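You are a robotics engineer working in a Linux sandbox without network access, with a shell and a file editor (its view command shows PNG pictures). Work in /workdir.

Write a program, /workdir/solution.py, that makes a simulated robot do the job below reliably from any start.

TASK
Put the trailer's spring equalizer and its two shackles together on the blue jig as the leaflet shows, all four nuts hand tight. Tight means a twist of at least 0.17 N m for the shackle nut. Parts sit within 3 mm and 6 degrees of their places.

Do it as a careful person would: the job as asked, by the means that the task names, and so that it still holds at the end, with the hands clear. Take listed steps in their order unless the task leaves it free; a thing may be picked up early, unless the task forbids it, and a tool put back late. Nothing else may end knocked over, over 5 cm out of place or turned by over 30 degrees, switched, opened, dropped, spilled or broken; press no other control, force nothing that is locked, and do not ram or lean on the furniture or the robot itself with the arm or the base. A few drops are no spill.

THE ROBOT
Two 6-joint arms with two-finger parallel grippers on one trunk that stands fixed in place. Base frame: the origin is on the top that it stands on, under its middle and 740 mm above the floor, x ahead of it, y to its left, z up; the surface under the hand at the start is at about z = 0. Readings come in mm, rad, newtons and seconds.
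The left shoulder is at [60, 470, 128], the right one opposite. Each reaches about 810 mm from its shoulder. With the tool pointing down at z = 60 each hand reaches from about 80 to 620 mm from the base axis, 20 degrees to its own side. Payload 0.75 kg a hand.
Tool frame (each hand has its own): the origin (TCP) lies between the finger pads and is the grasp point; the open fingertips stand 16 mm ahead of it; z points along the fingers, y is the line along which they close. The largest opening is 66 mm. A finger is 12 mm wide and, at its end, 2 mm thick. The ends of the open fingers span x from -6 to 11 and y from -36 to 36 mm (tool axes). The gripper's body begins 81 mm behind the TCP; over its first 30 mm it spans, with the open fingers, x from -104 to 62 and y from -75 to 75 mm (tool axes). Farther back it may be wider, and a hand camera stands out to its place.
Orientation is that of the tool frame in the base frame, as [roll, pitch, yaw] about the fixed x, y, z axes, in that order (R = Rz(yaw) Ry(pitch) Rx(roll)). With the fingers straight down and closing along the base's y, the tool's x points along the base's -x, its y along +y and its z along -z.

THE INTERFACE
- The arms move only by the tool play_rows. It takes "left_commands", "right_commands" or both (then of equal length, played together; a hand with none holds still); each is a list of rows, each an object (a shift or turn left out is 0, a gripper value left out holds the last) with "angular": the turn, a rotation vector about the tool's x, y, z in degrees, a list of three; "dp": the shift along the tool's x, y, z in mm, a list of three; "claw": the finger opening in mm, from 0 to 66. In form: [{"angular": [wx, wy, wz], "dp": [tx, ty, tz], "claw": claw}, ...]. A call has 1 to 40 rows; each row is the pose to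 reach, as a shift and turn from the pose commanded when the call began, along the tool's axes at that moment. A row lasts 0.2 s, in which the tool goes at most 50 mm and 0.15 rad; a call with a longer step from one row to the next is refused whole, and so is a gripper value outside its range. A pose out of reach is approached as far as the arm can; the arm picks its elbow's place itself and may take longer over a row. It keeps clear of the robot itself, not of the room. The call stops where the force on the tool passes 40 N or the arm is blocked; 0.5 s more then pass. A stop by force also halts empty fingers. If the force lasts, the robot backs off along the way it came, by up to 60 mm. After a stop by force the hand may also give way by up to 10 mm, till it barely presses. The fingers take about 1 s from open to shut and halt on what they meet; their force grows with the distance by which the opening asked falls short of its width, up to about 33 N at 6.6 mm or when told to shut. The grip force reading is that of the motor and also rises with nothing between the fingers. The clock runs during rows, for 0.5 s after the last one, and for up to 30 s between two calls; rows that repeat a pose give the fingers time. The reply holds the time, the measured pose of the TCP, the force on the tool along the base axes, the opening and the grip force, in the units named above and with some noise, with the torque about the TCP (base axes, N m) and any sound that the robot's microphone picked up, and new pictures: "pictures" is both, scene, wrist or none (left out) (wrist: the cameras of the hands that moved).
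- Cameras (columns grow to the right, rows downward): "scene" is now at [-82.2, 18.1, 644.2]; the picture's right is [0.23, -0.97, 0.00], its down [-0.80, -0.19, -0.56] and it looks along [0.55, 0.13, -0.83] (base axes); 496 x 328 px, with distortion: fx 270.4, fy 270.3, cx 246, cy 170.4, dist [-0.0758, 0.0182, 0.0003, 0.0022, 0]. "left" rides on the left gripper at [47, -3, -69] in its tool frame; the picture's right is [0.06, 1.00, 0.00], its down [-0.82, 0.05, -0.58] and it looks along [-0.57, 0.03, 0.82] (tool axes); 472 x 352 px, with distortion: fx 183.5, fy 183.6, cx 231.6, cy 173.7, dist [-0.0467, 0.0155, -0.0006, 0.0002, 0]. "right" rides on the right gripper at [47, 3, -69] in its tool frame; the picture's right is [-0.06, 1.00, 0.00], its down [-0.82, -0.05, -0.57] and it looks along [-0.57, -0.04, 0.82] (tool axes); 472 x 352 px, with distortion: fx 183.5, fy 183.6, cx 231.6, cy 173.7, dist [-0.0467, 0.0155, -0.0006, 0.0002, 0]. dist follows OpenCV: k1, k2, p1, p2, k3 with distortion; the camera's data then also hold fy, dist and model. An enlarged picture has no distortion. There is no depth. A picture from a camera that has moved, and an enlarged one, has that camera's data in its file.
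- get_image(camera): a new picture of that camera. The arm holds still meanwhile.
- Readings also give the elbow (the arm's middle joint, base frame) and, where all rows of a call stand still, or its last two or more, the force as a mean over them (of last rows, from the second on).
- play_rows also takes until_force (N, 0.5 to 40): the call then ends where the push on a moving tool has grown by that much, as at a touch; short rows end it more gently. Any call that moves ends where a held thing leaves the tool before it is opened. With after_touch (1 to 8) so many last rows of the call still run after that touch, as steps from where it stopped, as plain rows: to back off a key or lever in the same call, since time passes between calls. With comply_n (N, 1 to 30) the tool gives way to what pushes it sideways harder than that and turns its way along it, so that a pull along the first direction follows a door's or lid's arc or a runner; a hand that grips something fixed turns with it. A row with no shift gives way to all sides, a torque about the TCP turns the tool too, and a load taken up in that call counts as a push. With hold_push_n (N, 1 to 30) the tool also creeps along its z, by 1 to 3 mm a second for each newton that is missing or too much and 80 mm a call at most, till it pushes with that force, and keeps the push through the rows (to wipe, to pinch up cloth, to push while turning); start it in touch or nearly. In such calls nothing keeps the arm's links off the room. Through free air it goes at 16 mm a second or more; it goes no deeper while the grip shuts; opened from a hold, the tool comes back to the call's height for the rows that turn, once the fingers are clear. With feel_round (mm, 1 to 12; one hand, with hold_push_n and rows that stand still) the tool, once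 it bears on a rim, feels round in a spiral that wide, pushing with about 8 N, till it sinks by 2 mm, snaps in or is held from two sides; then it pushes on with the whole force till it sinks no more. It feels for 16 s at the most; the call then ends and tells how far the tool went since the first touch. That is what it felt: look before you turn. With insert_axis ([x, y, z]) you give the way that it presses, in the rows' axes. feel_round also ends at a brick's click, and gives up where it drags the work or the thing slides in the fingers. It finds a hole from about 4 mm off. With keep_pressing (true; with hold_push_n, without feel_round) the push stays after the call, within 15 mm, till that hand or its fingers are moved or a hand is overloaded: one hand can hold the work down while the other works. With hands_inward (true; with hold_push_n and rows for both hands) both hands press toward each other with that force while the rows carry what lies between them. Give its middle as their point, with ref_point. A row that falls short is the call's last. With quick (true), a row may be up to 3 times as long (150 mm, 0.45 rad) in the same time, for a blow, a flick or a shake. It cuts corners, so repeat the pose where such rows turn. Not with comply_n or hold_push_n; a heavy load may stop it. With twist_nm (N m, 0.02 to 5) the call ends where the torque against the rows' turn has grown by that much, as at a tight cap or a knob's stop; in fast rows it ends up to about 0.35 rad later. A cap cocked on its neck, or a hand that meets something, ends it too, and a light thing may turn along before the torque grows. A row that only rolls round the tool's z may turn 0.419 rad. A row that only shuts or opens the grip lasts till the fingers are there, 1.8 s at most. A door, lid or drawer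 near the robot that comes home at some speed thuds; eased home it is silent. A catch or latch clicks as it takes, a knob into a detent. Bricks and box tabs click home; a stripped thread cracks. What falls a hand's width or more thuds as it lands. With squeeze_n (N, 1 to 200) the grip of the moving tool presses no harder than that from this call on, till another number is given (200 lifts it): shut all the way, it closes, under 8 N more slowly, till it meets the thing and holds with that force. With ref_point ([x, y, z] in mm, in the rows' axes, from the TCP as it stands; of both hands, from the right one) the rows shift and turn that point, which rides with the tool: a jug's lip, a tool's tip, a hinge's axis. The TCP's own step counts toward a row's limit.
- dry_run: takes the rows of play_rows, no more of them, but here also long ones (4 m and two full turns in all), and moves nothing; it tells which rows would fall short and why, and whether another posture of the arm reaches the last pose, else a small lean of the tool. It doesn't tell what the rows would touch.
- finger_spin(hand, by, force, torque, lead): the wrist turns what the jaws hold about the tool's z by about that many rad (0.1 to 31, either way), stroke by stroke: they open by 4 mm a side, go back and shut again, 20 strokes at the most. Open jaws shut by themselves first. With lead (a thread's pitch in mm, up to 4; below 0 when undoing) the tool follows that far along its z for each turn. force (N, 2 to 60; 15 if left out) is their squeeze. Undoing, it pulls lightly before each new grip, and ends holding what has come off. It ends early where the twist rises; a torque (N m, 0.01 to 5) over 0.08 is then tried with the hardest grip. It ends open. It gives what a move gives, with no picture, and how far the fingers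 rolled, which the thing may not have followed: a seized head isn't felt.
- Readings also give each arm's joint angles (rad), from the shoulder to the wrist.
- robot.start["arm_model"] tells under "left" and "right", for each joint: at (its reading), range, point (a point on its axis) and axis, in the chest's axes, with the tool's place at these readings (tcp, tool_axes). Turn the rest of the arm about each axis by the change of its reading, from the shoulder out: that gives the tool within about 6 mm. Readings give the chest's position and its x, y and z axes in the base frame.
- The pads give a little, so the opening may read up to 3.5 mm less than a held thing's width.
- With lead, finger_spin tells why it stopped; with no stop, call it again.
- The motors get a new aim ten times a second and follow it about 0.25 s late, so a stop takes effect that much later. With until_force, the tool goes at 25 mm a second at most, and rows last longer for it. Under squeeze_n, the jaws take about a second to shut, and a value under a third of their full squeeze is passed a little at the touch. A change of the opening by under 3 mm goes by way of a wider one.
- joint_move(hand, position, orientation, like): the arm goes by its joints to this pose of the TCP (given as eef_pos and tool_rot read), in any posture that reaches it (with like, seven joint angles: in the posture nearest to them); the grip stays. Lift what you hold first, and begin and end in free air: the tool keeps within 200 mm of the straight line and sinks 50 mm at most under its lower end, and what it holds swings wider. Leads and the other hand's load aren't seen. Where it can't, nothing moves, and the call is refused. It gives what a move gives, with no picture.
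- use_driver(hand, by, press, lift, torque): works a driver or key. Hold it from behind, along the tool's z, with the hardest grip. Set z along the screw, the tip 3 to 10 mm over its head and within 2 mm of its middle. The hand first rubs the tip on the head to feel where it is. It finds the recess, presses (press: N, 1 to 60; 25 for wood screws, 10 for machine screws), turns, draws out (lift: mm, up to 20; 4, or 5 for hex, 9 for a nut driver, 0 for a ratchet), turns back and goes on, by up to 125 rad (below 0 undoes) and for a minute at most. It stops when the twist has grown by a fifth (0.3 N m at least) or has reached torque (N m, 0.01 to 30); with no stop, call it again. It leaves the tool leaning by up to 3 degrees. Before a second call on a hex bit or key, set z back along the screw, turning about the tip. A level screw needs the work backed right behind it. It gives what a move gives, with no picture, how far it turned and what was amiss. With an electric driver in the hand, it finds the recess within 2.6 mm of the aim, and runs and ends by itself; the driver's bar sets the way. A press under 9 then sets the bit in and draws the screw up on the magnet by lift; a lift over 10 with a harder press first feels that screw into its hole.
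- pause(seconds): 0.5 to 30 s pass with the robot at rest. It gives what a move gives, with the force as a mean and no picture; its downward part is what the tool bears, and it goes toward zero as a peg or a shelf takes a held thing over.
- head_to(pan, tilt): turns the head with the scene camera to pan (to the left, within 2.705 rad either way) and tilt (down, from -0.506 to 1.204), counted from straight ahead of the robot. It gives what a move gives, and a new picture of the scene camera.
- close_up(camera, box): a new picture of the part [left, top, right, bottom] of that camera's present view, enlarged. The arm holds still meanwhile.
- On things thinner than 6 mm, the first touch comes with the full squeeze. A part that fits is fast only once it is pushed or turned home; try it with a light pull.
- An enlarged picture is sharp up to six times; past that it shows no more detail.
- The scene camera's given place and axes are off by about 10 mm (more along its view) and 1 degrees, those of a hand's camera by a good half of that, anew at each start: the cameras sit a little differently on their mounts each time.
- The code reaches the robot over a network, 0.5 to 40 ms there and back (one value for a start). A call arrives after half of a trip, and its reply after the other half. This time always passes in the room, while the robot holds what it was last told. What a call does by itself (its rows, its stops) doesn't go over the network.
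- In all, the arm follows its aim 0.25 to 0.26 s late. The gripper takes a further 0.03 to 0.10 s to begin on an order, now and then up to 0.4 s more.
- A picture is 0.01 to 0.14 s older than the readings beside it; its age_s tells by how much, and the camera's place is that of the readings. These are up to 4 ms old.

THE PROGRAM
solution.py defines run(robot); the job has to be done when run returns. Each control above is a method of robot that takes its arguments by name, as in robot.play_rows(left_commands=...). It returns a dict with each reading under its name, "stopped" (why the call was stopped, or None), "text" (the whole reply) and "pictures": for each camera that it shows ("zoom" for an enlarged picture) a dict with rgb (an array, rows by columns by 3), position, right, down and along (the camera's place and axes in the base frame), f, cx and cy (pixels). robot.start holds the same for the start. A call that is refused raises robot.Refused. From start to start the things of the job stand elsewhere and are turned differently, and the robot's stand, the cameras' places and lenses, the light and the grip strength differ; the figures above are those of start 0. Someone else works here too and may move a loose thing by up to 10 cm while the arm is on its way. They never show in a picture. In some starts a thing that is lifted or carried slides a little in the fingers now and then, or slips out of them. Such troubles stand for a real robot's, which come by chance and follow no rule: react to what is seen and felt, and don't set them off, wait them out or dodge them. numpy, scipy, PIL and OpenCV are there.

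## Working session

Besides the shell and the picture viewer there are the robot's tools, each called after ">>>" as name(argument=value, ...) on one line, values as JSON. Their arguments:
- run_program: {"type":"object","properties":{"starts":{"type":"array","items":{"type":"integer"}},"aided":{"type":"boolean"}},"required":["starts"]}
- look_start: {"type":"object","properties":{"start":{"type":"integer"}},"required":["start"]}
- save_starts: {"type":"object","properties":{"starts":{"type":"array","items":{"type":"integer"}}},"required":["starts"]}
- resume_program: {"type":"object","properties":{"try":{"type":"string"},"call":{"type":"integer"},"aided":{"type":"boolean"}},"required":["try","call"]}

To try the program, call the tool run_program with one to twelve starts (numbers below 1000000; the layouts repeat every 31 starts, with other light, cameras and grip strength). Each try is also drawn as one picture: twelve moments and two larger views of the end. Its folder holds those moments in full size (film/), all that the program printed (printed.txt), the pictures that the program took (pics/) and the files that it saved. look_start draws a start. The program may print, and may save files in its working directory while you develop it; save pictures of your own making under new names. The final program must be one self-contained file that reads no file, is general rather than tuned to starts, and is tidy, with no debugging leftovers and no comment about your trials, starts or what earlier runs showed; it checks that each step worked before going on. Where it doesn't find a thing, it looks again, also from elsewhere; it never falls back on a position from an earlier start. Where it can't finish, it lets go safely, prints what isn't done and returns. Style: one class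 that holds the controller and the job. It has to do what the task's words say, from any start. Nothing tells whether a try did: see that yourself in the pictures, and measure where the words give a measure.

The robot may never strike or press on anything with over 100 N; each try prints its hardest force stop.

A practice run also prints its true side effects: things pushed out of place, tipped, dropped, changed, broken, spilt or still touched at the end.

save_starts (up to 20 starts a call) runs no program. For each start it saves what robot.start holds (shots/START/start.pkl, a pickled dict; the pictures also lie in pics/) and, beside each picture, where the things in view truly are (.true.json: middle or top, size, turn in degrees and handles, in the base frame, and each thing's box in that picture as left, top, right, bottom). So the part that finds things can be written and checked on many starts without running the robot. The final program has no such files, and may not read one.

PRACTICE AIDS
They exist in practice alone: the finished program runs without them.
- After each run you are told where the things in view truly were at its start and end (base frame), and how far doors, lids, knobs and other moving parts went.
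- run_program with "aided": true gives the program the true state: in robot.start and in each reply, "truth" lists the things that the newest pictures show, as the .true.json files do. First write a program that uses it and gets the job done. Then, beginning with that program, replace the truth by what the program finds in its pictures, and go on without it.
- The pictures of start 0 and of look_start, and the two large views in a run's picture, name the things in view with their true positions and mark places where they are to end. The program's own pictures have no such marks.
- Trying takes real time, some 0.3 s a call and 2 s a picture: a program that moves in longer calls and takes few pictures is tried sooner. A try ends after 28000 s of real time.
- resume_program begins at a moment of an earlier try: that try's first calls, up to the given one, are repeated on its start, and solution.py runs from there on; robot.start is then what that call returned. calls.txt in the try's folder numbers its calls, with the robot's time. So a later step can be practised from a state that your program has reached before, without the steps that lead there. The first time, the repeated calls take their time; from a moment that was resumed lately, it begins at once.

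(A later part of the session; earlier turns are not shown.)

```bash
cd /workdir && cat src/j_nuts.py src/k_job.py src/z_run.py
```

```text
    # ------------------------------------------------------------ tightening

    def roll(self, arm, angle, **options):
        """Turn the wrist alone, clockwise as seen from above."""
        rows = int(abs(angle) / ROW_TURN) + 1
        return self.play(arm, np.linspace(arm.aim, arm.aim + angle * np.eye(6)[5], rows + 1)[1:], quick=True, **options)

    @staticmethod
    def wound_back(arm, nut):
        """The posture, as upright as reach allows, that has the fingers at a nut's flats and a whole stroke ahead."""
        flats = [pose(turn(Z * (heading(nut.frame[:, 0]) + k * np.pi / 3)) @ turn(Y * np.pi), nut.frame[:3, 3])
                 for k in range(6)]
        for lean in np.arange(0, 8, 0.5):
            postures = motors_for(arm, [leaning(arm, flat, lean) for flat in flats] @ pose(None, -NUT_IN_HAND))
            if within_limits(postures).any():
                return min(postures[within_limits(postures)], key=lambda posture: posture[5])
        raise RuntimeError("a bolt is out of reach")

    def regrip(self, arm, nut):
        """Take a nut on its bolt by its flats, clear of the washer, with the wrist wound back. True if that worked."""
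        for _ in range(6):
            for speed in (700, 40, 40, 40, 40):
                self.glide(arm, [self.wound_back(arm, nut)], speed)
                miss = apply(inv(tool_of(arm)), nut.frame[:3, 3]) - NUT_IN_HAND
                if (abs(miss) < [1.8, 3, 2.5]).all():
                    break
            self.grip(arm, 0)
            if abs(arm.width - nut.width) < 1.3:
                place = apply(inv(tool_of(arm)), nut.frame[:3, 3]) * [1, 0, 1]
                arm.held, arm.in_hand, arm.taken_at = nut, pose(turn(Y * np.pi), place), tool_of(arm)
                return True
            if arm.width > nut.width:
                nut.frame = nudged(nut.frame, np.r_[0, 0, 0, Z * 15 * DEG])
            else:  # the fingers shut above it
                nut.frame = shifted(nut.frame, Z * max(-3, self.seats[-1].frame[2, 3] - nut.frame[2, 3]))
            self.grip(arm, nut.width + 12)
        return False

    def feel_for(self, arm, nut):
        """Come down over a bolt and take the nut on it. True if it is there."""
        tool = tool_of(arm, self.wound_back(arm, nut))
        self.travel(arm, self.clear_above(arm, shifted(tool, Z * 20), 45), 45)
        self.straight(arm, shifted(tool, Z * 3))
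        return self.regrip(arm, nut)

    def twist(self, arm, idle):
        """Turn on in small steps. True once the nut holds the tightening twist, beyond what the idle wrist shows.

        It has to hold a good deal more, unless the fingers are too weak for that.
        """
        self.play(arm, [arm.angles - arm.sag])
        twists = [0.0]
        while arm.angles[5] < HIGHEST[5] and (len(twists) < 8 or np.mean(twists[-4:]) > 0.05):
            self.roll(arm, 0.05)
            if abs(arm.width - arm.held.width) > 2:
                raise RuntimeError("the fingers slipped on a nut")
            twists.append(arm.torque - idle)
            prised_open = arm.width > arm.held.width + 0.5
            if np.mean(twists[-2:]) > TIGHT_TWIST + (0.03 if prised_open else 0.12):
                return True
        return False

    def tighten(self, arm, goal):
        """Run the held nut down its bolt in strokes of the wrist and twist it tight."""
        nut, idle = arm.held, [0.05]
        for _ in range(16):
            height = nut.frame[2, 3] - goal[2, 3]
            if height > 7.5:
                self.lower(arm, 1.5, 3, enough=1.4)
            resists = self.roll(arm, HIGHEST[5] - 0.1 - arm.angles[5], twist_nm=0.15)
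            if abs(arm.width - arm.held.width) > 2:
                raise RuntimeError("the fingers slipped on a nut")
            if not resists:
                idle.append(arm.torque)
            holds = resists and self.twist(arm, np.median(idle))
            self.measure_held(arm)
            x, y, z = nut.frame[:3, 3] - goal[:3, 3]
            height = max(0, min(z, height + 1))  # whatever the picture says, it stays upright and does not climb
            nut.frame = pose(turn(Z * heading(tool_of(arm)[:, 0])), goal[:3, 3] + [x / 2, y / 2, height])
            if holds and height < 2.5:
                nut.tight = True
                return
            if holds:
                self.roll(arm, LOWEST[5] - arm.angles[5])
                continue
            arm.held = None
            self.grip(arm, nut.width + 12)
            if not self.regrip(arm, nut):
                raise RuntimeError("the fingers did not get the flats of a nut")
        raise RuntimeError("a nut does not run down its bolt")

    # ------------------------------------------------------------ the job

    def free_seats(self, sort=None):
        return [seat for seat in self.seats if (sort is None or seat.kind is sort)
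                and not any(part.seat is seat for part in self.parts)]

    def seat_under(self, part, margin=1.0):
        """The free seat onto which a part has come at least some of the way."""
        for seat in self.free_seats(part.kind):
            aside, rise, angle = misfit(part, seat.frame)
            if aside < 7 and -8 < rise < seat.entry + margin and angle < 25 * DEG:
                return seat
        return None

    def deliver(self, arm, seat=None):
        """Bring the held part to its seat or, if this grip won't do for that, to a place where it can be taken anew."""
        part = arm.held
        centred = (abs(arm.in_hand[:3, 3] - NUT_IN_HAND) < [3.5, 3, 6]).all()
        square = centred and abs(arm.in_hand[2, 2]) > np.cos(5 * DEG)
        final = (square or part.kind is not NUT) and arm.mishaps < 2 and part.kind is self.free_seats()[0].kind
        grip = Record(frame=inv(arm.in_hand), width=arm.width, final=final)
        takings = [Record(part=part, arm=arm, grip=grip, cost=0.0)]
        if seat is None or np.isinf(self.plan(takings, seat).cost):
            seat = self.choose(self.free_seats(part.kind), [takings]).seat
        if seat is None or arm.mishaps > 3:
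            self.lay_back(arm)
        elif seat.final:
            self.put_on(arm, seat)
        else:
            self.put_down(arm, seat)

    def rework(self, part, seat):
        """Take another look at a part that is on its seat but not known to be right, and put it on again if need be."""
        arm = min(self.arms, key=lambda option: norm(option.base[:3, 3] - seat.frame[:3, 3]))
        lookout = vantage(arm, part.frame[:3, 3], 140, twist=35 * (self.fruitless % 3 - 1), lean=15)
        self.travel(arm, self.clear_above(arm, lookout, WIDE_OPEN), WIDE_OPEN)
        seen = self.check_seat(arm, part, seat)
        if part.seat:
            return None
        threaded = misfit(part, seat.seen)[1] < seat.entry - 4
        if threaded and part.kind is NUT and self.feel_for(arm, part):
            return self.bring_home(arm, seat, seat.seen)
        if not seen:
            self.parts = [other for other in self.parts if other is not part]
            raise RuntimeError(f"the {part.kind.name} is not on its seat")
        plan = self.plan(self.takings(part, part.frame), seat)
        if plan.seat is None:
            raise RuntimeError(f"the {part.kind.name} that does not sit right cannot be gripped")
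        if not threaded:
            return self.fetch(plan)
        goal = max(seat.seen @ part.kind.symmetries, key=lambda frame: np.sum(frame[:3, :3] * plan.start[:3, :3]))
        return self.bring_home(plan.arm, seat, goal) if self.take_hold(plan) else None

    def prepare(self):
        """Find the jig and the loose parts and calibrate the arms, as far as that is due."""
        if not self.jig_found:
            self.withdraw()
            self.find_jig()
            self.survey()
        for arm in self.arms[::-1]:
            if not arm.calibrated:
                self.calibrate(arm)
                self.base = pose(self.base, np.mean([(a.base @ inv(a.shoulder))[:3, 3] for a in self.arms], axis=0))
                self.surveyed &= len(self.parts) == len(self.seats)
        if not self.surveyed:
            self.survey()

    def advance(self):
        """Bring one part of the leaflet's next step nearer to its seat."""
        sort = self.free_seats()[0].kind
        for arm in self.arms:
            if arm.held:
                return self.deliver(arm)
        for part in self.parts:
            if part.kind is sort and not part.seat and self.seat_under(part):
                return self.rework(part, self.seat_under(part))
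        self.prepare()
        for nut in [part for part in self.parts if part.kind is NUT is not sort and behind_jig(part)]:
            takings = self.takings(nut, nut.frame)
            plan = takings and self.plan_stopover(takings, self.free_seats(NUT)[0])
            if plan and plan.seat:
                return self.fetch(plan)
        loose = [part for part in self.parts if part.kind is sort and not part.seat]
        if not loose:
            raise RuntimeError(f"one {sort.name} is not to be found")
        takings = [self.takings(part, part.frame) for part in loose]
        plan = self.choose(self.free_seats(sort), takings)
        hardship = min(options[0].cost for options in takings if options) if plan.seat else np.inf
        if hardship > 7:
            towing = min(map(self.plan_tow, loose), key=lambda option: option.cost)
            if towing.cost < hardship + 2:
                return self.tow(towing)
        if plan.seat is None:
            self.doubted_places += [part.frame[:3, 3] for part in loose]
            raise RuntimeError(f"no {sort.name} can be gripped")
        return self.fetch(plan)

    def recover(self):
        """After a setback: let go of what is lost, unknown or on its bolt, and lift the hand clear."""
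        self.take_readings(self.robot.pause(seconds=1))
        self.surveyed = False
        for arm in self.arms:
            part = arm.held
            if part:
                part.frame = tool_of(arm) @ arm.in_hand
                lost = abs(arm.width - part.width) > 4
                seat = self.seat_under(part, 40 if lost else -4)
                arm.mishaps += 1
                if lost or seat or sunk(part.kind.shape, part.frame)[1] > -3:
                    self.release(arm, pose(part.frame, seat.seen[:3, 3]) if seat else part.frame)
            elif arm.shut:
                self.grip(arm, arm.width + 10)
            if not arm.parked:
                arm.letdowns.append(arm.sought)
                clear = self.clear_above(arm, shifted(tool_of(arm), Z * 15), arm.width)
                self.straight(arm, tool_of(arm, clear), free=False)
            self.get_in_step(arm)
        self.upset = False

    def stand_back(self):
        for arm in self.arms:
            if arm.held:
                self.lay_back(arm)
        for arm in self.arms:
            self.park(arm)

    def attempt(self, step):
        """Take a step, after recovering from the last setback. True if it went through."""
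        try:
            if self.upset:
                self.recover()
            step()
        except (RuntimeError, ValueError, self.robot.Refused) as setback:
            print(f"Setback: {setback}.")
            self.upset = True
        return not self.upset

    def work(self):
        fewest = len(self.seats)
        while self.free_seats() and self.fruitless < 16:
            self.attempt(self.advance)
            self.fruitless = 0 if len(self.free_seats()) < fewest else self.fruitless + 1
            fewest = min(fewest, len(self.free_seats()))
        if not any(self.attempt(self.stand_back) for _ in range(4)):
            print("Not done: the hands could not be drawn back.")
        if self.free_seats():
            print("Not done: still to be put on are", ", ".join(seat.kind.name for seat in self.free_seats()) + ".")
        else:
            print("Done: the equalizer and both shackles are together, and all four nuts are tight.")


def run(robot):
    Assembler(robot).work()
```

```bash
cd /workdir && cat src/i_handle.py
```

```text
    # ------------------------------------------------------------ choosing grips

    def effort(self, arm, part, tools, lift, opening):
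        """How awkward it is to come down from lift (mm) to each of some tool frames; endless if impossible.

        The longer nothing has worked, the less room the hand and its joints are asked to have.
        """
        daring = np.clip((self.fruitless - 4) / 4, 0, 1)
        low, high = motors_for(arm, tools), motors_for(arm, pose(None, Z * lift) @ tools)
        possible = within_limits(np.array([low, high]), daring * RESERVE / 2).all(0) & (tools[:, 2, 2] < -0.55)
        costs = np.full(len(tools), np.inf)
        if possible.any():
            room = clearance(self.obstacles(part), tools[possible], hand_balls(round(opening))) + 4 * (arm.held is part)
            margin = leeway(arm, low[possible], opening)
            cramped = 12 / np.maximum(room, 2) + 4 * np.maximum(0, 2 - room) + np.maximum(0, 6 - margin)
            costs[possible] = np.where((room > 2 - 4 * daring) & (margin > -2), cramped, np.inf)
        for failed in arm.letdowns:
            unlike = 3 - np.sum(tools[:, :3, :3] * failed[:3, :3], axis=(1, 2))
            costs += 2.5 * np.exp(-4 * unlike) * (norm(tools[:, :3, 3] - failed[:3, 3], axis=1) < 30)
        roll, stretch = abs(low[:, 5]), np.interp(easy_bend(part) - high[:, 2], [-0.2, 0.02, 0.6], [0, 0.9, 19])
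        return (costs + stretch + 3 * np.maximum(0, 0.5 - low[:, 4])
                + 0.15 * roll + 3 * np.maximum(0, roll - 2.4) + 40 * tools[:, 2, 1] ** 2)

    def landing(self, arm, part, seat, grip_frame, width):
        """The easiest frame in which a part that is held like this comes to a seat, and the effort."""
        drop, spins = part.kind.drop * seat.final, part.kind is NUT and seat.final
        most_lean = 3.5 if seat.final and part.kind.shape.high[2] > 10 else 8
        for lean in np.arange(0, most_lean, 1.5) if spins or arm.held is part else [0]:
            goals = leaning(arm, seat.frame, lean) @ part.kind.symmetries
            tools = pose(None, Z * drop) @ goals @ grip_frame
            costs = self.effort(arm, part, tools, seat.entry - drop + 12, width + 10)
            if np.isfinite(costs).any():
                break
        wound_up = 3 * motors_for(arm, goals @ grip_frame)[:, 5] * spins
        return goals[np.argmin(costs + wound_up)], costs.min() + lean

    def takings(self, part, frame, ways=None):
        """For each hand and grip that can take the part from a frame: the easiest of the part's likenesses."""
        starts, options = frame @ part.kind.symmetries, []
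        for arm, grip in product(self.arms, part.kind.grips if ways is None else ways):
            opening, costs = grip.opening, self.effort(arm, part, starts @ grip.frame, 45, grip.opening)
            if costs.min() > 4:
                snug = self.effort(arm, part, starts @ grip.frame, 45, grip.width + 8) + 3
                opening, costs = (grip.width + 8, snug) if snug.min() < costs.min() else (opening, costs)
            if np.isfinite(costs).any():
                options.append(Record(part=part, arm=arm, grip=grip, opening=opening, start=starts[costs.argmin()],
                                      cost=costs.min() + grip.cost))
        return sorted(options, key=lambda option: option.cost)

    def plan(self, takings, seat):
        """The easiest way to bring a part to a seat with one of these takings; its seat is None if there is none."""
        best = Record(cost=np.inf, seat=None)
        for taking in takings:
            if taking.cost < best.cost and (taking.grip.final or not seat.final):
                _, cost = self.landing(taking.arm, taking.part, seat, taking.grip.frame, taking.grip.width)
                if taking.cost + cost < best.cost:
                    best = Record(**{**vars(taking), "cost": taking.cost + cost, "seat": seat})
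        return best

    def free_spots(self, part, seat):
        """Frames in which a part can stand level and free, those on its way to the seat and near both arms first."""
        sort = part.kind
        yaws = np.arange(0, 360 if sort is EQUALIZER else 180 if len(sort.feet) > 1 else 1, 30)
        frames = np.array([pose(turn(Z * yaw * DEG), (x, y, 0)) for yaw in yaws
                           for x in range(-330, 100, 20) for y in range(-400, 401, 25)])
        soles = (sort.feet[:, None] + 20 * np.c_[circle(8), np.zeros(8)]).reshape(-1, 3)
        levels = level(np.einsum("nij,kj->nki", frames[:, :3, :3], soles) + frames[:, None, :3, 3])
        frames[:, 2, 3] = levels[:, 0] - sort.shape.low[2]
        frames = frames[(np.ptp(levels, axis=1) == 0) & (levels[:, 0] <= BOARD_TOP)]
        room, spots = clearance(self.obstacles(part)[1:], frames, sort.balls), frames[:, :3, 3]
        reach = np.max([norm(spots - arm.base[:3, 3], axis=1) for arm in self.arms], axis=0)
        detour = norm(spots - part.frame[:3, 3], axis=1) + norm(spots - seat.frame[:3, 3], axis=1)
        cramped = np.maximum(0, 190 - norm(spots - self.base[:3, 3], axis=1))
        ranks = np.where(room > 14, 0.3 * detour + np.maximum(reach, 540) - 6 * room + cramped, np.inf)
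        while np.isfinite(ranks).any():
            frame = frames[ranks.argmin()]
            yield frame
            ranks[(norm(spots - frame[:3, 3], axis=1) < 55) & (frames[:, :3, 0] @ frame[:3, 0] > 0.99)] = np.inf

    def plan_stopover(self, takings, seat):
        """The easiest way to stand a part upright where a hand can take it on to the seat."""
        part, best = takings[0].part, Record(cost=np.inf, seat=None)
        helps_anyway = abs(part.frame[2, 2]) < 0.99 or takings[0].arm.held is part
        for count, frame in enumerate(self.free_spots(part, seat)):
            plan = self.plan(takings, Record(frame=frame, entry=10, final=False))
            if plan.cost < best.cost:
                plan.cost += min(self.plan(self.takings(part, frame), seat).cost, 40 if helps_anyway else np.inf)
                best = min(best, plan, key=lambda option: option.cost)
            if best.cost < count + 2:
                break
        return best

    def choose(self, seats, takings):
        """The next move, given the takings of each part: straight to the hardest of the seats, else to a stopover."""
        takings = sorted(filter(None, takings), key=lambda options: options[0].cost)
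        direct = [min([self.plan(options, seat) for options in takings or [[]]], key=lambda plan: plan.cost)
                  for seat in seats]
        easy = [plan for plan in direct if plan.cost < 9]
        if easy:
            return max(easy, key=lambda plan: plan.cost)
        best = min(direct, key=lambda plan: plan.cost)
        for options in takings:
            stopover = self.plan_stopover(options, best.seat or seats[0])
            if stopover.cost < best.cost:
                return stopover
        return best

    # ------------------------------------------------------------ taking

    def screens(self, part):
        """The parts that may hide some of this one."""
        return [(other.kind.shape, other.frame, 0.5) for other in self.parts
                if other is not part and norm(other.frame[:3, 3] - part.frame[:3, 3]) < 170]

    def measure(self, view, part, spread, leeway, reach=2.0, guesses=(np.eye(4),)):
        """Fit a part that is not in a hand to a view, near where it is believed to be (spread in the jig's axes)."""
        anchor = pose(None, part.frame[:3, 3])
        local = seen_from(Record(**{**vars(view), "screens": view.screens + self.screens(part)}), anchor)
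        found = search([local], [(part.kind.shape, pose(part.frame))], guesses, spread, leeway, reach)
        found.frame = anchor @ found.frame @ pose(part.frame)
        return found

    def measure_held(self, arm):
        """See how the part sits in the fingers, where it may have slid, swung or rolled. False if that doesn't show."""
        part = arm.held
        if abs(arm.width - part.width) > 4:
            raise RuntimeError(f"the {part.kind.name} slipped out of the fingers")
        part.frame = tool_of(arm) @ arm.in_hand
        view = self.look(arm, apply(part.frame, box_corners(part.kind.shape)), 8)
        view.screens += self.screens(part)
        pinch = pose(None, PINCH)
        views, members = [seen_from(view, view.tool @ pinch)], [(part.kind.shape, inv(pinch) @ arm.in_hand)]
        found = search(views, members, [pose(turn(Y * swing)) for swing in (0, -0.15, 0.15, -0.3, 0.3)],
                       (3, 0.5, 3, 0.04, 0.12, 0.03), 6, 2, enough=0.65)
        if found.score < 0.52:
            rolls = np.linspace(-1, 1, 11) if part.kind is LINK else [0]
            guesses = [pose(turn(Y * swing) @ turn(arm.in_hand[:3, 2] * roll), Z * slid)
                       for swing in np.linspace(-0.8, 0.8, 9) for roll in rolls for slid in (0, 6)]
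            other = search(views, members, guesses, (3, 0.5, 3, 0.1, 0.12, 0.1), 6, 3, enough=0.7)
            found = other if other.score > 0.57 and other.count > 60 else found
        if found.score > 0.45:
            arm.in_hand = pinch @ found.frame @ inv(pinch) @ arm.in_hand
        part.frame = view.tool @ arm.in_hand
        return found.score > 0.45

    def clear_above(self, arm, tool, width):
        """The posture for a tool frame, raised till the hand has room there."""
        heights = tool[2, 3] + np.arange(0, 120, 10)
        postures = np.array([raised(arm, tool, height) for height in heights])
        room = clearance(self.obstacles(arm.held), tool_of(arm, postures), self.moving_balls(arm, width))
        return postures[np.argmax(np.minimum(room, 14))]

    def locate(self, arm, part):
        """See with a hand's camera just where a part is; at a step of the ground, also how high and how it leans."""
        form = part.kind.shape
        view = self.look(arm, apply(part.frame, box_corners(form)), 12)
        found = self.measure(view, part, (8, 8, 4, 0.02, 0.02, 0.1), 12, 3)
        if slope(form, part.frame).any() or found.score < 0.55:
            guesses = [pose(turn(Z * yaw), Z * z) for yaw in (0, -0.3, 0.3) for z in (0, -9, 9)]
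            loose = self.measure(view, part, (8, 8, 4, 0.15, 0.15, 0.2), 12, 3, guesses)
            up = loose.frame[:3, 2] * np.sign(loose.frame[2, 2])
            if angle_between(up, Z) * form.radius < 3:
                loose.frame = pose(align(up, Z) @ loose.frame[:3, :3], loose.frame[:3, 3])
            found = loose if loose.score > found.score + 0.03 else found
        if found.score < 0.45 or found.count < 30:
            self.doubted_places.append(part.frame[:3, 3])
            raise RuntimeError(f"the {part.kind.name} is not where it was")
        part.frame = found.frame

    def take_hold(self, plan):
        """Look at a part and grip it. False if it lies so differently that the grip has to be chosen anew."""
        arm, part, way = plan.arm, plan.part, plan.grip
        part.frame = plan.start
        tool = arm.sought = part.frame @ way.frame
        above = top_of(part) - apply(tool, PINCH)[2] + 12
        lookout = backed(tool @ pose(None, -15 * X), above + 20 + 15 * tool[2, 0])
        self.travel(arm, self.clear_above(arm, lookout, WIDE_OPEN), WIDE_OPEN)
        self.locate(arm, part)
        tool, snug = part.frame @ way.frame, plan.opening - way.width < 15
        if norm(gap(tool, arm.sought) * np.repeat([1, 120], 3)) > 20:
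            return False
        self.glide(arm, [raised(arm, backed(tool, above + extra), 0) for extra in (18, 0)], 130, plan.opening)
        self.settle(arm, backed(tool, above - 6), [PINCH], 5, 0.8 if snug else 3.0)
        self.straight(arm, backed(tool, 3.5))
        self.settle(arm, tool, [PINCH], 2, 1.0, 0 if snug else 3)
        self.lower(arm, tool_of(arm)[2, 3] - tool[2, 3], 3)
        self.grip(arm, 0)
        if abs(arm.width - way.width + 1) > 3:
            raise RuntimeError(f"the fingers missed the {part.kind.name}")
        arm.held, arm.in_hand, part.width = part, inv(way.frame), arm.width
        arm.taken_at, arm.mishaps = tool, 0
        arm.sag[1] += part.kind.droop
        return True

    def tip_up(self, arm):
        """Roll the held link up over the edge on which it lies, as far as there is room. True if it then stands."""
        link, frames = arm.held, [arm.held.frame]
        step = turn(turn_vector(align(link.frame[:3, 2], Z)) / 16)
        for _ in range(16):
            foot, _ = sunk(LINK.shape, frames[-1])
            frame = pose(step, foot) @ shifted(frames[-1], -foot)
            frame = shifted(frame, Z * sunk(LINK.shape, frame)[1])
            tool = frame @ inv(arm.in_hand)
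            if not within_limits(motors_for(arm, tool)) or clearance(self.obstacles(link), tool, hand_balls(26)) < 2:
                break
            frames.append(frame)
        self.glide(arm, motors_for(arm, np.array(frames) @ inv(arm.in_hand)), 250, free=False)
        heads = level(apply(frames[-1], ball_grid((-42, -24, 24, 42), (-9, 9), [0], 0)[:, :3]))
        return self.measure_held(arm) and link.frame[2, 2] > np.cos(12 * DEG) and np.ptp(heads) == 0

    def fetch(self, plan):
        """Take a part and bring it to the plan's seat. A lying link is stood up first: lifted flat, it would roll."""
        arm, part = plan.arm, plan.part
        if not self.take_hold(plan):
            return None
        awkward = part.kind is LINK and part.frame[2, 2] < 0.5
        if awkward and self.tip_up(arm):
            return self.release(arm, pose(align(part.frame[:3, 2], Z) @ part.frame[:3, :3], part.frame[:3, 3]))
        self.glide(arm, [raised(arm, tool_of(arm), tool_of(arm)[2, 3] + 40)], 70)
        if not self.measure_held(arm) and awkward:
            return self.lay_back(arm)
        return self.deliver(arm, plan.seat)

    def plan_tow(self, part):
        """A towing grip, with motions just over the ground after which the part can be gripped properly."""
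        best = Record(cost=np.inf, moves=None)
        takings, obstacles = self.takings(part, part.frame, part.kind.towing), self.obstacles(part)[1:]
        pivot = pose(None, apply(part.frame, part.kind.shape.middle))
        lift, yaws = (8, [0]) if part.kind is EQUALIZER else (30, (0, -1.2, 1.2, -2.4, 2.4))
        for length, yaw, direction in product((45, 90, 135), yaws, circle(16)) if takings else ():
            step, toil = np.r_[length * direction, 0, 0, 0, yaw], length / 60 + abs(yaw) / 2
            moves = [nudged(shifted(pivot, Z * lift), share * step) for share in np.linspace(0.1, 1, 10)] @ inv(pivot)
            down = shifted(moves[-1], Z * sunk(part.kind.shape, moves[-1] @ part.frame)[1])
            room = clearance(obstacles, np.r_[moves[2:], [down]] @ part.frame, part.kind.balls).min()
            if room < 0 or takings[0].cost + toil + 5 > best.cost:
                continue
            toil += 2 * min([after.cost for after in self.takings(part, down @ part.frame)], default=np.inf)
            toil += 10 / (room + 2) + 2 * slope(part.kind.shape, down @ part.frame).any()
            for taking in takings:
                tools = moves @ taking.start @ taking.grip.frame
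                if (taking.cost + toil < best.cost
                        and np.isfinite(self.effort(taking.arm, part, tools, 10, taking.opening)).all()):
                    best = Record(**{**vars(taking), "cost": taking.cost + toil, "moves": np.r_[moves, [down]]})
        return best

    def tow(self, plan):
        """Draw a part out of a corner where the hand has no room for a proper grip."""
        if self.take_hold(plan):
            self.glide(plan.arm, motors_for(plan.arm, plan.moves @ tool_of(plan.arm)), 60, free=False)
            self.release(plan.arm, plan.moves[-1] @ plan.part.frame)
            self.surveyed = False

    # ------------------------------------------------------------ putting

    def approach(self, arm, goal, tolerance, hover=6.0):
        """Bring the held part over a frame, so that the shoulder alone can lower it there."""
        tool, feet = goal @ inv(arm.in_hand), apply(arm.in_hand, arm.held.kind.feet)
        target = motors_for(arm, tool)
        if not within_limits(target, RESERVE) or norm(gap(tool_of(arm), tool)[3:]) > 12 * DEG:
            raise RuntimeError(f"the {arm.held.kind.name} has shifted in the fingers")
        lift = np.eye(6)[1] / point_rates(arm, target, feet)[:, 2, 1].mean()
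        height = self.heights_over(arm, goal).min()
        if height > 15:
            self.glide(arm, [target + lift * (hover + 14), target + lift * (hover + 1)], 70)
        else:
            self.glide(arm, [arm.angles + lift * max(0, hover + 4 - height), target + lift * hover], 40)
        return self.settle(arm, tool, feet, hover, tolerance)

    @staticmethod
    def heights_over(arm, goal):
        """How far each foot of the held part is over its place in a frame."""
        feet = arm.held.kind.feet
        return (apply(tool_of(arm) @ arm.in_hand, feet) - apply(goal, feet))[:, 2]

    def slip_over(self, arm, rim, tolerance, offsets):
        """Lower the held part past a rim that it meets in this frame; while it lands on top, try the next offset."""
        weight = 500 * arm.held.kind.droop
        for offset in offsets:
            self.approach(arm, shifted(rim, np.r_[offset, 0]), tolerance)
            self.lower(arm, self.heights_over(arm, rim).mean() + 7, 5 + weight, enough=3)
            self.measure_held(arm)
            if self.heights_over(arm, rim).max() < -2.5:
                return True
        return False

    def release(self, arm, frame):
        """Let go of the held part, which is then in this frame, and lift the fingers over everything near."""
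        part = arm.held
        arm.sag[1] -= part.kind.droop / 2
        self.grip(arm, arm.width + (9 if part.kind is EQUALIZER else 12))
        arm.sag[1] -= part.kind.droop / 2
        arm.held, part.frame = None, frame
        top = max(top_of(other) for other in self.parts if norm(other.frame[:3, 3] - frame[:3, 3]) < 170)
        self.straight(arm, shifted(tool_of(arm), Z * max(top + 18 - apply(tool_of(arm), PINCH)[2], 10)), free=False)

    def sight_seat(self, arm, goal, entry):
        """Carry the held part over its seat and see where that is: the motion by which the goal is to be corrected."""
        part = arm.held
        tool = shifted(goal, Z * (entry + 28)) @ inv(arm.in_hand)
        self.travel(arm, self.clear_above(arm, shifted(tool, -25 * unit(tool[:3, 0] * [1, 1, 0])), arm.width))
        self.measure_held(arm)
        feet = apply(goal, part.kind.feet)
        view = self.look(arm, np.r_[feet, feet + Z * entry], 40)
        view.screens += [(p.kind.shape, p.frame, 1.0) for p in self.parts if p.seat or p is part]
        found = search([view], [(JIG, np.eye(4))], [np.eye(4)], (3, 3, 3, 0.005, 0.005, 0.005), 4, 2)
        correction = found.frame if found.score > 0.45 else np.eye(4)
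        for link in [p for p in self.parts if p.kind is LINK and p.seat and abs(p.frame[1, 3] - goal[1, 3]) < 10]:
            view = self.look(arm, feet + Z * entry, 22)
            found = self.measure(view, link, (2, 2, 0.7, 0.004, 0.004, 0.03), 3, 1.5)
            if found.score > 0.4:
                link.frame = found.frame
            elif found.count > 60 and arm.mishaps:
                link.seat = None
                raise RuntimeError("a link is not in its rings")
            correction = link.frame @ inv(link.seat.frame)
        return correction

    def put_down(self, arm, stopover):
        goal, _ = self.landing(arm, arm.held, stopover, inv(arm.in_hand), arm.width)
        self.travel(arm, self.clear_above(arm, shifted(goal, Z * 30) @ inv(arm.in_hand), arm.width))
        self.measure_held(arm)
        self.approach(arm, goal, 3.0, 4.0)
        self.lower(arm, self.heights_over(arm, goal).mean() + 3, 3, 2)
        self.release(arm, goal)

    def lay_back(self, arm):
        """Lay the held part down where it was taken, just as it hangs in the fingers."""
        frame = arm.taken_at @ arm.in_hand
        rise = Z * max(0, sunk(arm.held.kind.shape, frame)[1])
        arm.letdowns.append(arm.taken_at)
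        self.travel(arm, self.clear_above(arm, shifted(arm.taken_at, rise + 30 * Z), arm.width))
        self.straight(arm, shifted(arm.taken_at, rise), 40, free=False)
        self.release(arm, shifted(frame, rise))
        self.surveyed = False

    def put_on(self, arm, seat):
        part = arm.held
        aimed, _ = self.landing(arm, part, seat, inv(arm.in_hand), arm.width)
        arm.sought = aimed @ inv(arm.in_hand)
        correction = self.sight_seat(arm, aimed, seat.entry)
        goal, seat.seen = correction @ aimed, correction @ seat.frame
        offsets = np.r_[np.zeros((2, 2)), 1.5 * circle(4), 2.5 * circle(4, np.pi / 4)]
        if not self.slip_over(arm, shifted(goal, Z * seat.entry), 2.0 if part.kind is EQUALIZER else 0.8, offsets):
            raise RuntimeError(f"the {part.kind.name} does not go on")
        self.bring_home(arm, seat, goal)

    def ease_down(self, arm, goal):
        """Lower the held part to a frame, jiggling it where it catches. True if it gets there."""
        for _ in range(2):
            self.lower(arm, self.heights_over(arm, goal).mean(), 3, enough=3)
            if self.heights_over(arm, goal).mean() < 3:
                return True
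            self.jiggle(arm)
        return self.heights_over(arm, goal).mean() < 4

    def onto_bushings(self, arm, goal):
        """Work the equalizer over the bushings. False if it had better slide onto them by itself, from just above."""
        rim = shifted(goal, Z * 44)
        for lift_again in (True, True, False):
            if self.heights_over(arm, rim).min() < 2 and self.ease_down(arm, shifted(rim, -8 * Z)):
                return True
            if lift_again and arm.angles[2] > easy_bend(arm.held) - 0.1 and self.slip_over(arm, rim, 0.7, [(0, 0)]):
                return True
        if self.heights_over(arm, rim).min() < 2:
            self.approach(arm, rim, 2.0, 10)
        return False

    def bring_home(self, arm, seat, goal):
        """Take a part that has gone on down to its seat, let go of it and look at it."""
        part = arm.held
        if part.kind is NUT:
            self.tighten(arm, seat.seen)
        elif part.kind is not EQUALIZER or self.onto_bushings(arm, goal):
            self.straight(arm, shifted(goal, Z * part.kind.drop) @ inv(arm.in_hand), 40, free=False)
        if part.kind is STRAP:  # it may catch where the bolts' threads end
            self.ease_down(arm, goal)
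        self.release(arm, part.frame if part.kind is NUT else seat.seen)
        tool = tool_of(arm)
        self.glide(arm, [raised(arm, shifted(tool, -20 * unit(tool[:3, 0] * [1, 1, 0])), 0)], claw=WIDE_OPEN)
        self.check_seat(arm, part, seat)

    def check_seat(self, arm, part, seat):
        """Count a part as done if it is seen to sit on its seat. False if it is nowhere over that seat."""
        corners = apply(seat.seen, box_corners(part.kind.shape))
        view = self.look(arm, np.r_[corners, corners + Z * seat.entry / 3])
        yaws = (0, -0.35, 0.35) if part.kind is NUT else [0]
        guesses = [pose(turn(Z * yaw), Z * (seat.seen[2, 3] + rise - part.frame[2, 3]))
                   for rise in np.arange(0, seat.entry + 1, 5) for yaw in yaws]
        found = self.measure(view, part, (2, 2, 2, 0.03, 0.03, 0.05), 3, guesses=guesses)
        slack = 1.4 if part.tight else 1.0  # a nut hardly stands out from its washer, but it has been felt
        if found.score < 0.45 / slack:
            return False
        part.frame = found.frame
        aside, rise, angle = misfit(part, seat.seen)
        rise = (rise + misfit(part, seat.frame)[1]) / 2
        if max(aside / 4.5, abs(rise) / 2.8, angle / (4 * DEG)) < slack and (part.tight or part.kind is not NUT):
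            part.seat = seat
        return True
```

```bash
cd /workdir && cat src/g_control.py src/e_arm.py src/f_plan.py
```

```text
# ---------------------------------------------------------------- the controller and the job

class Assembler:
    def __init__(self, robot):
        self.robot = robot
        self.base = self.head = self.leaflet = np.eye(4)
        self.seats, self.parts, self.doubted_places = seats(), [], []
        self.jig_found = self.surveyed = self.upset = False
        self.fruitless = 0  # steps since a part was last seated
        self.lenses = dict(robot.start["pictures"])
        self.arms = [Record(name=name, shoulder=pose(None, place), sag=np.array(USUAL_SAG), held=None, sightings=[],
                            sought=np.eye(4), letdowns=[], mishaps=0,
                            calibrated=False, in_step=False, parked=False, shut=False)
                     for name, place in SHOULDERS.items()]
        self.take_readings(robot.start)
        for arm in self.arms:
            arm.aim, arm.given_base = arm.angles.copy(), arm.shoulder
            arm.given_mount = inv(arm.shoulder @ tool_at(arm.angles)) @ camera_frame(self.lenses[arm.name])
            set_model(arm, np.zeros(15))

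    # ------------------------------------------------------------ moving

    def take_readings(self, reply):
        for arm in self.arms:
            rotation = Rotation.from_euler("xyz", reply[arm.name + "_tool_rot"]).as_matrix()
            arm.angles = angles_for(inv(arm.shoulder) @ pose(rotation, reply[arm.name + "_eef_pos"]))
            arm.width = reply[arm.name + "_width"]
            arm.torque = -rotation[:, 2] @ reply[arm.name + "_ft_torque"]
        return reply

    def play(self, arm, aims, claw=None, **options):
        """Send the motors through these aims, one a row. True if a twist that was asked for ended it."""
        aims, false_alarms = np.array(aims), 0
        while len(aims):
            steps = inv(tool_at(arm.aim)) @ tool_at(aims[:40])
            rows = [{"dp": step[:3, 3].tolist(), "angular": (turn_vector(step) / DEG).tolist()} for step in steps]
            if claw is not None:
                rows[0]["claw"], arm.shut = float(min(claw, WIDE_OPEN)), claw == 0
            reply = self.take_readings(self.robot.play_rows(**{arm.name + "_commands": rows}, **options))
            stopped = reply["stopped"] or ("out of reach" if "out of reach" in reply["text"] else None)
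            if not stopped:
                arm.aim, aims = aims[:40][-1], aims[40:]
                continue
            arm.aim, arm.in_step = arm.angles.copy(), False
            if "torque grew" in stopped:
                return True
            false_alarms += 1
            if "force on the tool" not in stopped or false_alarms > 3 or not self.outstretched_in_the_air(arm):
                raise RuntimeError(f"the {arm.name} arm did not get there ({stopped})")
            self.get_in_step(arm)
            aims = aims[norm(aims[:40] - arm.aim, axis=1).argmin():]
        return False

    def outstretched_in_the_air(self, arm):
        room = clearance(self.obstacles(arm.held), tool_of(arm), self.moving_balls(arm, arm.width))
        return arm.angles[2] < easy_bend(arm.held) + 0.1 and room > -2

    def get_in_step(self, arm):
        """Rows count from the last command, which is unknown at first and after a stop: set it anew."""
        if not arm.in_step:
            aim = arm.angles - arm.sag
            frame = arm.shoulder @ tool_at(aim)
            self.take_readings(self.robot.joint_move(
                hand=arm.name, position=frame[:3, 3].tolist(),
                orientation=Rotation.from_matrix(frame[:3, :3]).as_euler("xyz").tolist()))
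            arm.aim, arm.in_step = aim, True

    def glide(self, arm, corners, speed=100.0, claw=None, free=True):
        """Move through postures at about speed (mm/s), each motor leading by its play. Free moves teach the sag."""
        aims, here, ways = [], arm.angles, np.zeros(6)
        for corner in corners:
            waist, shoulder, elbow, forearm, wrist, roll = corner - here
            swing = np.hypot(abs(waist) + abs(forearm) + abs(roll), abs(shoulder + elbow) + abs(wrist))
            count = max(len(between(here, corner, speed * ROW_TIME / 1.4)), int(1.4 * swing / ROW_TURN) + 1)
            ways = np.where(abs(corner - here) > 0.0015, np.sign(corner - here), ways)
            shares = np.arange(1, count + 1) / count
            shares -= 0.4 * np.sin(2 * np.pi * shares) / (2 * np.pi)
            aims += list(here + np.outer(shares, corner - here) - arm.sag + ways * play_of(arm))
            here = corner
        self.play(arm, aims + [aims[-1], here - arm.sag], claw, quick=True)
        moved = abs(np.r_[ways[0], max(ways[1], -0.4), ways[2:]])
        arm.sag = np.clip(arm.sag + free * LEARNING * moved * (arm.angles - here), -0.06, 0.08)

    def settle(self, arm, goal, points, hover, tolerance=0.8, tries=5):
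        """Work the joints through their friction till points of the tool hover over their places in the goal frame.

        They hover so that lowering the shoulder, which disturbs no other joint, brings them home.
        Returns the sideways miss that is left.
        """
        target = motors_for(arm, goal)
        rates = point_rates(arm, target, points)
        rise = rates[:, 2].mean(0)
        sideways = (rates[:, :2] - rates[:, :2, 1:2] * rise / rise[1]).reshape(-1, 6)
        wrist = np.r_[sideways[:, 3:], 12 * np.eye(3)]
        for attempt in range(tries + 1):
            off = arm.angles - target
            miss = norm((sideways @ off).reshape(-1, 2), axis=1).max()
            if attempt == tries or (miss < tolerance and rise @ off > 0 and abs(np.delete(off, 1)).max() < 0.02):
                return miss
            wanted = np.where(abs(off) > [0.003, np.inf, 0.008, 0, 0, 0], 0, off)
            wanted[3:] = np.linalg.lstsq(wrist, np.r_[-sideways[:, :3] @ wanted[:3], 0, 0, 0], rcond=None)[0]
            if rise @ wanted < hover / 2:
                wanted[1] += (hover + 3 - rise @ wanted) / rise[1]
            self.glide(arm, [target + wanted], 40)

    def lower(self, arm, depth, push=5.0, enough=0.8):
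        """Lower the tool by the shoulder alone till it is nearly that much deeper or presses with about push (N)."""
        floor = tool_of(arm)[2, 3] - depth
        lever = -point_rates(arm, arm.angles, [PINCH])[0, 2, 1]
        strain = push * lever / SHOULDER_STIFFNESS
        for extra in (0, 0.4, 1.0):
            left = (tool_of(arm)[2, 3] - floor) / lever
            if left * lever < enough:
                break
            end = arm.aim.copy()
            lead = play_of(arm)[1] + min(left + extra * strain, max(left, strain))
            end[1] = max(end[1], arm.angles[1] - arm.sag[1] + lead)
            self.play(arm, np.linspace(arm.aim, end, 2 + int((end - arm.aim)[1] * lever / 5))[1:])

    def jiggle(self, arm):
        """Shake the fingertips by a few mm to all sides with the wrist, while the shoulder keeps pressing."""
        hand, legs = pose(None, JOINTS[5][1]), np.arange(12)
        sizes = 0.011 + arm.held.kind.droop + legs / 1500
        tips = np.c_[np.cos(3.8 * legs), np.sin(3.8 * legs), np.sin(1.1 * legs)] * sizes[:, None]
        frames = tool_at(arm.aim) @ inv(hand) @ [pose(turn(tip)) for tip in [*tips, 0 * Z]] @ hand
        self.play(arm, np.repeat(angles_for(frames), 2, axis=0))

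    def straight(self, arm, goal, speed=60.0, claw=None, free=True):
        """Move the tool to a frame along a straight line."""
        start = tool_of(arm)
        step = gap(start, goal)
        count = int(norm(step[:3]) / (speed * ROW_TIME)) + 1
        frames = np.array([nudged(start, step * share) for share in np.arange(1, count + 1) / count])
        self.glide(arm, np.clip(motors_for(arm, frames), LOWEST - RESERVE, HIGHEST + RESERVE), 400, claw, free)

    def grip(self, arm, claw, **options):
        """Open or shut the fingers while the arm relaxes where it is."""
        self.play(arm, [arm.angles - arm.sag], claw, **options)
        if claw == 0 or abs(arm.width - claw) > 2:
            self.play(arm, [arm.aim], claw)

    def obstacles(self, without=None):
        fixed = [(form, np.eye(4)) for form in (GROUND, JIG, PEGS, RESTS)]
        fixed += [(LEAFLET, self.leaflet), (ROBOT, self.base)]
        return fixed + [(part.kind.shape, (part.seat or part).frame) for part in self.parts if part is not without]

    @staticmethod
    def moving_balls(arm, width):
        balls = hand_balls(round(width))
        return np.r_[balls, carried(arm.held.kind.balls, arm.in_hand)] if arm.held else balls

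    def travel(self, arm, end, claw=None):
        """Go to a posture round whatever stands in the way, with the other arm parked."""
        for other in self.arms:
            if other is not arm:
                self.park(other)
        corners, _ = route(arm, arm.angles, end, self.moving_balls(arm, max(arm.width, claw or 0)),
                           self.obstacles(arm.held))
        arm.parked = False
        self.glide(arm, corners, arm.held.kind.speed if arm.held else 340, claw)
        self.get_in_step(arm)

    def park(self, arm):
        if not arm.parked:
            self.travel(arm, PARKED)
            arm.parked = True

    def withdraw(self):
        """Swing the arms, which start above the work, out of the head camera's sight."""
        for arm in self.arms:
            self.glide(arm, [np.r_[arm.angles[0], PARKED[1:5], arm.angles[5]], PARKED], 260, WIDE_OPEN, free=False)
            self.get_in_step(arm)
            arm.parked = True


# ---------------------------------------------------------------- the arms

SHOULDERS = {"left": (60.0, 470.0, 128.2), "right": (60.0, -470.0, 128.2)}
JOINTS = [(2, (0, 0, 0)), (1, (0, 0, 0)), (1, (59.55, 0, 300)), (2, (0, 0, 300)), (1, (0, 0, 0)), (2, (0, 0, 199.8))]
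LOWEST = np.array([-2.9, -1.6, 0.45, -2.0, 0.22, -2.95])
HIGHEST = np.array([2.9, 1.17, 2.85, 2.0, 2.1, 2.95])
RESERVE = np.array([0.04, 0.04, 0.17, 0.04, 0.04, 0.1])  # what the joints can do beyond the range that plans use
PARKED = np.array([0, -0.28, 1.7, 0, 1.72, 0])
ROW_TIME, ROW_TURN = 0.2, 0.4
SHOULDER_STIFFNESS = 265e3  # N mm per rad
PLAY = np.array([3, 20, 8, 3, 3, 3]) / 1000  # how far friction lets each joint trail its aim
USUAL_SAG = (0, 0.022, 0.007, 0, 0, 0)
LEARNING = np.array([0.3, 0.7, 0.2, 0.45, 0.3, 0.45])
HEAD_POSES = [(0, 1.1), (0.6, 1.0), (-0.6, 1.0)]
CALIBRATION_LOOKS = [(0, 15, 0, 230), (60, 30, 25, 230), (120, 15, -10, 260), (20, 40, -30, 210), (-60, 25, -25, 290),
                     (-120, 25, 10, 220), (-30, 35, 30, 230), (0, 20, 0, 300), (90, 25, 0, 220), (-90, 25, 0, 250)]
MODEL_SPREAD = np.r_[0.02, 0.02, 0.02, 0.05, 0.05, 0.05, 20, 20, 1, 6, 6, 6, 0.015, 0.015, 0.015]


def tool_at(angles):
    """Tool frames, seen from the shoulder, for any array of joint angles."""
    frame = np.eye(4)
    for angle, (axis, offset) in zip(np.moveaxis(np.asarray(angles, float), -1, 0), JOINTS):
        a, b = (axis + 1) % 3, (axis + 2) % 3
        link = np.tile(pose(None, offset), angle.shape + (1, 1))
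        link[..., a, a] = link[..., b, b] = np.cos(angle)
        link[..., b, a], link[..., a, b] = np.sin(angle), -np.sin(angle)
        frame = frame @ link
    return frame


def angles_for(frames):
    """Joint angles, elbow up, for tool frames seen from the shoulder; the elbow is straight if they are too far."""
    upper, lower, hand = (norm(JOINTS[k][1]) for k in (2, 3, 5))
    crook = angle_between(JOINTS[2][1], Z)
    x, y, z = np.moveaxis(frames[..., :3, 3] - hand * frames[..., :3, 2], -1, 0)
    span = np.sqrt(x * x + y * y + z * z)
    lift = np.arccos(np.clip((upper ** 2 + span ** 2 - lower ** 2) / (2 * upper * span), -1, 1))
    bend = np.arccos(np.clip((span ** 2 - upper ** 2 - lower ** 2) / (2 * upper * lower), -1, 1))
    angles = np.zeros(span.shape + (6,))
    angles[..., :3] = np.stack([np.arctan2(y, x), np.arctan2(np.hypot(x, y), z) - lift - crook, bend + crook], -1)
    rest = np.swapaxes(tool_at(angles)[..., :3, :3], -1, -2) @ frames[..., :3, :3]
    angles[..., 3] = np.arctan2(rest[..., 1, 2], rest[..., 0, 2])
    angles[..., 4] = np.arccos(np.clip(rest[..., 2, 2], -1, 1))
    angles[..., 5] = np.arctan2(rest[..., 2, 1], -rest[..., 2, 0])
    return angles


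def within_limits(angles, reserve=0.0):
    return ((angles > LOWEST - reserve) & (angles < HIGHEST + reserve)).all(-1)


def play_of(arm):
    """How far each joint trails its aim; friction grows with the load."""
    return PLAY + (arm.held.kind.droop if arm.held else 0) * np.array([0, 0.45, 0.15, 0, 0, 0])


def easy_bend(part):
    """With an elbow straighter than this, holding this part or none, mere friction may read as a collision."""
    return 0.7 + (20 * part.kind.droop if part else 0)


def set_model(arm, model):
    """Take over an arm's joint offsets, the shift of its shoulder and that of its camera."""
    arm.model, arm.offsets = model, model[:6]
    arm.base, arm.mount = shifted(arm.given_base, model[6:9]), nudged(arm.given_mount, model[9:])


def tool_of(arm, angles=None):
    """Where the tool truly is, in the jig's frame, at these motor angles."""
    return arm.base @ tool_at((arm.angles if angles is None else angles) + arm.offsets)


def motors_for(arm, frames):
    return angles_for(inv(arm.base) @ frames) - arm.offsets


def point_rates(arm, angles, points):
    """How points of the tool move with each joint: an array of points by axes by joints, in mm/rad."""
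    moved = [apply(frame, points) for frame in tool_of(arm, angles + 1e-4 * np.r_[np.zeros((1, 6)), np.eye(6)])]
    return np.moveaxis(np.array(moved[1:]) - moved[0], 0, -1) / 1e-4


def add_sighting(arm, view, found, angles):
    """Improve an arm's model by a sight of the jig or, with no angles, of its own fingers."""
    doubt = inv(found.information + np.diag([1e-4] * 3 + [1.0] * 3)) + np.diag([0.3 ** 2] * 3 + [0.003 ** 2] * 3)
    arm.sightings.append((angles, inv(view.frame) @ found.frame, np.linalg.cholesky(inv(doubt)).T))

    def misses(model):
        set_model(arm, model)
        return np.concatenate([model / MODEL_SPREAD] + [
            weight @ gap(np.eye(4), (np.eye(4) if motors is None else tool_of(arm, motors)) @ arm.mount @ seen)
            for motors, seen, weight in arm.sightings])

    set_model(arm, least_squares(misses, arm.model, x_scale=MODEL_SPREAD, loss="soft_l1", f_scale=2, max_nfev=8).x)


# ---------------------------------------------------------------- room to move

def clearance(obstacles, frames, balls):
    """For each frame, the room (up to 30 mm) between the obstacles and the balls that ride on it."""
    points = np.einsum("...ij,kj->...ki", frames[..., :3, :3], balls[:, :3]) + frames[..., None, :3, 3]
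    radii = np.broadcast_to(balls[:, 3], points.shape[:-1])
    room = np.full(radii.shape, 30.0)
    for form, frame in obstacles:
        local = apply(inv(frame), points)
        near = np.nonzero(np.maximum(form.low - local, local - form.high).max(-1) - radii < room)
        if len(near[0]):
            room[near] = np.minimum(room[near], shape_distance(form, local[near]) - radii[near])
    return room.min(-1)


def leeway(arm, angles, width=WIDE_OPEN):
    """For each posture, the room between the hand and the zone round the robot's body that the arms refuse to enter."""
    balls = hand_balls(round(width))[:-1].copy()
    balls[:, 3] += np.clip(-2 - balls[:, 2] / 6, 0, 9)
    return clearance([(KEEP_OUT, inv(arm.shoulder))], tool_at(angles), balls)


def carried(balls, frame):
    return np.c_[apply(frame, balls[:, :3]), balls[:, 3]]


def between(start, end, step=12.0):
    """Joint angles on the way from start to end, about step (mm) apart at the hand."""
    count = int(norm((end - start) * [550, 550, 400, 220, 220, 110]) / step) + 1
    return np.linspace(start, end, count + 1)[1:]


def raised(arm, tool, height, radius=None, bend=0.0):
    """The posture for a tool frame at no less than a height, drawn in or out for reach, radius or elbow bend."""
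    frame = inv(arm.base) @ tool
    frame[2, 3] = max(frame[2, 3], height - arm.base[2, 3])
    outward = frame[:3, 3] * [1, 1, 0]
    pulls = np.array(sorted(range(-60, 200, 12), key=abs)) + (norm(outward) - radius if radius else 0)
    options = angles_for(np.array([shifted(frame, -pull * unit(outward)) for pull in pulls])) - arm.offsets
    possible = (option for option in options if within_limits(option) and option[2] > bend and leeway(arm, option) > 6)
    return next(possible, np.clip(options[0], LOWEST - RESERVE, HIGHEST + RESERVE))


def backed(tool, height):
    """The tool frame drawn back along its fingers till it is that much higher."""
    return tool @ pose(None, Z * height / tool[2, 2])


def leaning(arm, frame, degrees):
    """The frame tipped about its origin, with its top towards an arm's shoulder."""
    across = np.cross(unit((frame[:3, 3] - arm.base[:3, 3]) * [1, 1, 0]), Z)
    return nudged(frame, np.r_[0, 0, 0, across * degrees * DEG])


def vantage(arm, point, height, twist=0, lean=0, aside=0):
    """The tool frame from which the hand's camera sees a point from a height over it (angles in degrees)."""
    facing = heading(point - arm.base[:3, 3]) + aside * DEG
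    rotation = turn(Z * facing) @ turn(-Y * lean * DEG) @ turn(Z * twist * DEG) @ turn(Y * np.pi)
    along = rotation @ unit([-0.15, 0, 1])
    return pose(rotation, point + along * height / along[2] - rotation @ arm.mount[:3, 3])


def route(arm, start, end, balls, obstacles):
    """Corners of a short way between two postures that keeps clear of the obstacles, and its least room."""
    def room(angles):
        return np.minimum(clearance(obstacles, tool_of(arm, angles), balls), leeway(arm, angles) + 12)

    ends, at_ends = tool_of(arm, np.array([start, end])), room(np.array([start, end]))
    bends = np.minimum([start[2], end[2]], easy_bend(arm.held) + 0.1) - 0.01
    best = None
    for height, radius in [(0, None)] + [(h, r) for h in (90, 130, 170, 210, 260, 320) for r in (None, 400, 300)]:
        corners = [start, *[raised(arm, tool, height, bend=bend) for tool, bend in zip(ends, bends)], end]
        if radius:
            corners.insert(2, raised(arm, tool_of(arm, (corners[1] + corners[2]) / 2), height, radius))
        way = np.concatenate([between(a, b) for a, b in zip(corners, corners[1:])])
        from_ends = norm(tool_of(arm, way)[:, None, :2, 3] - ends[:, :2, 3], axis=2)
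        spare = (room(way) - np.minimum((at_ends - 3 + 0.25 * from_ends).min(1), 24)).min()
        if best is None or spare > best[1]:
            best = corners[1:], spare
        if spare >= 0:
            break
    return best
```

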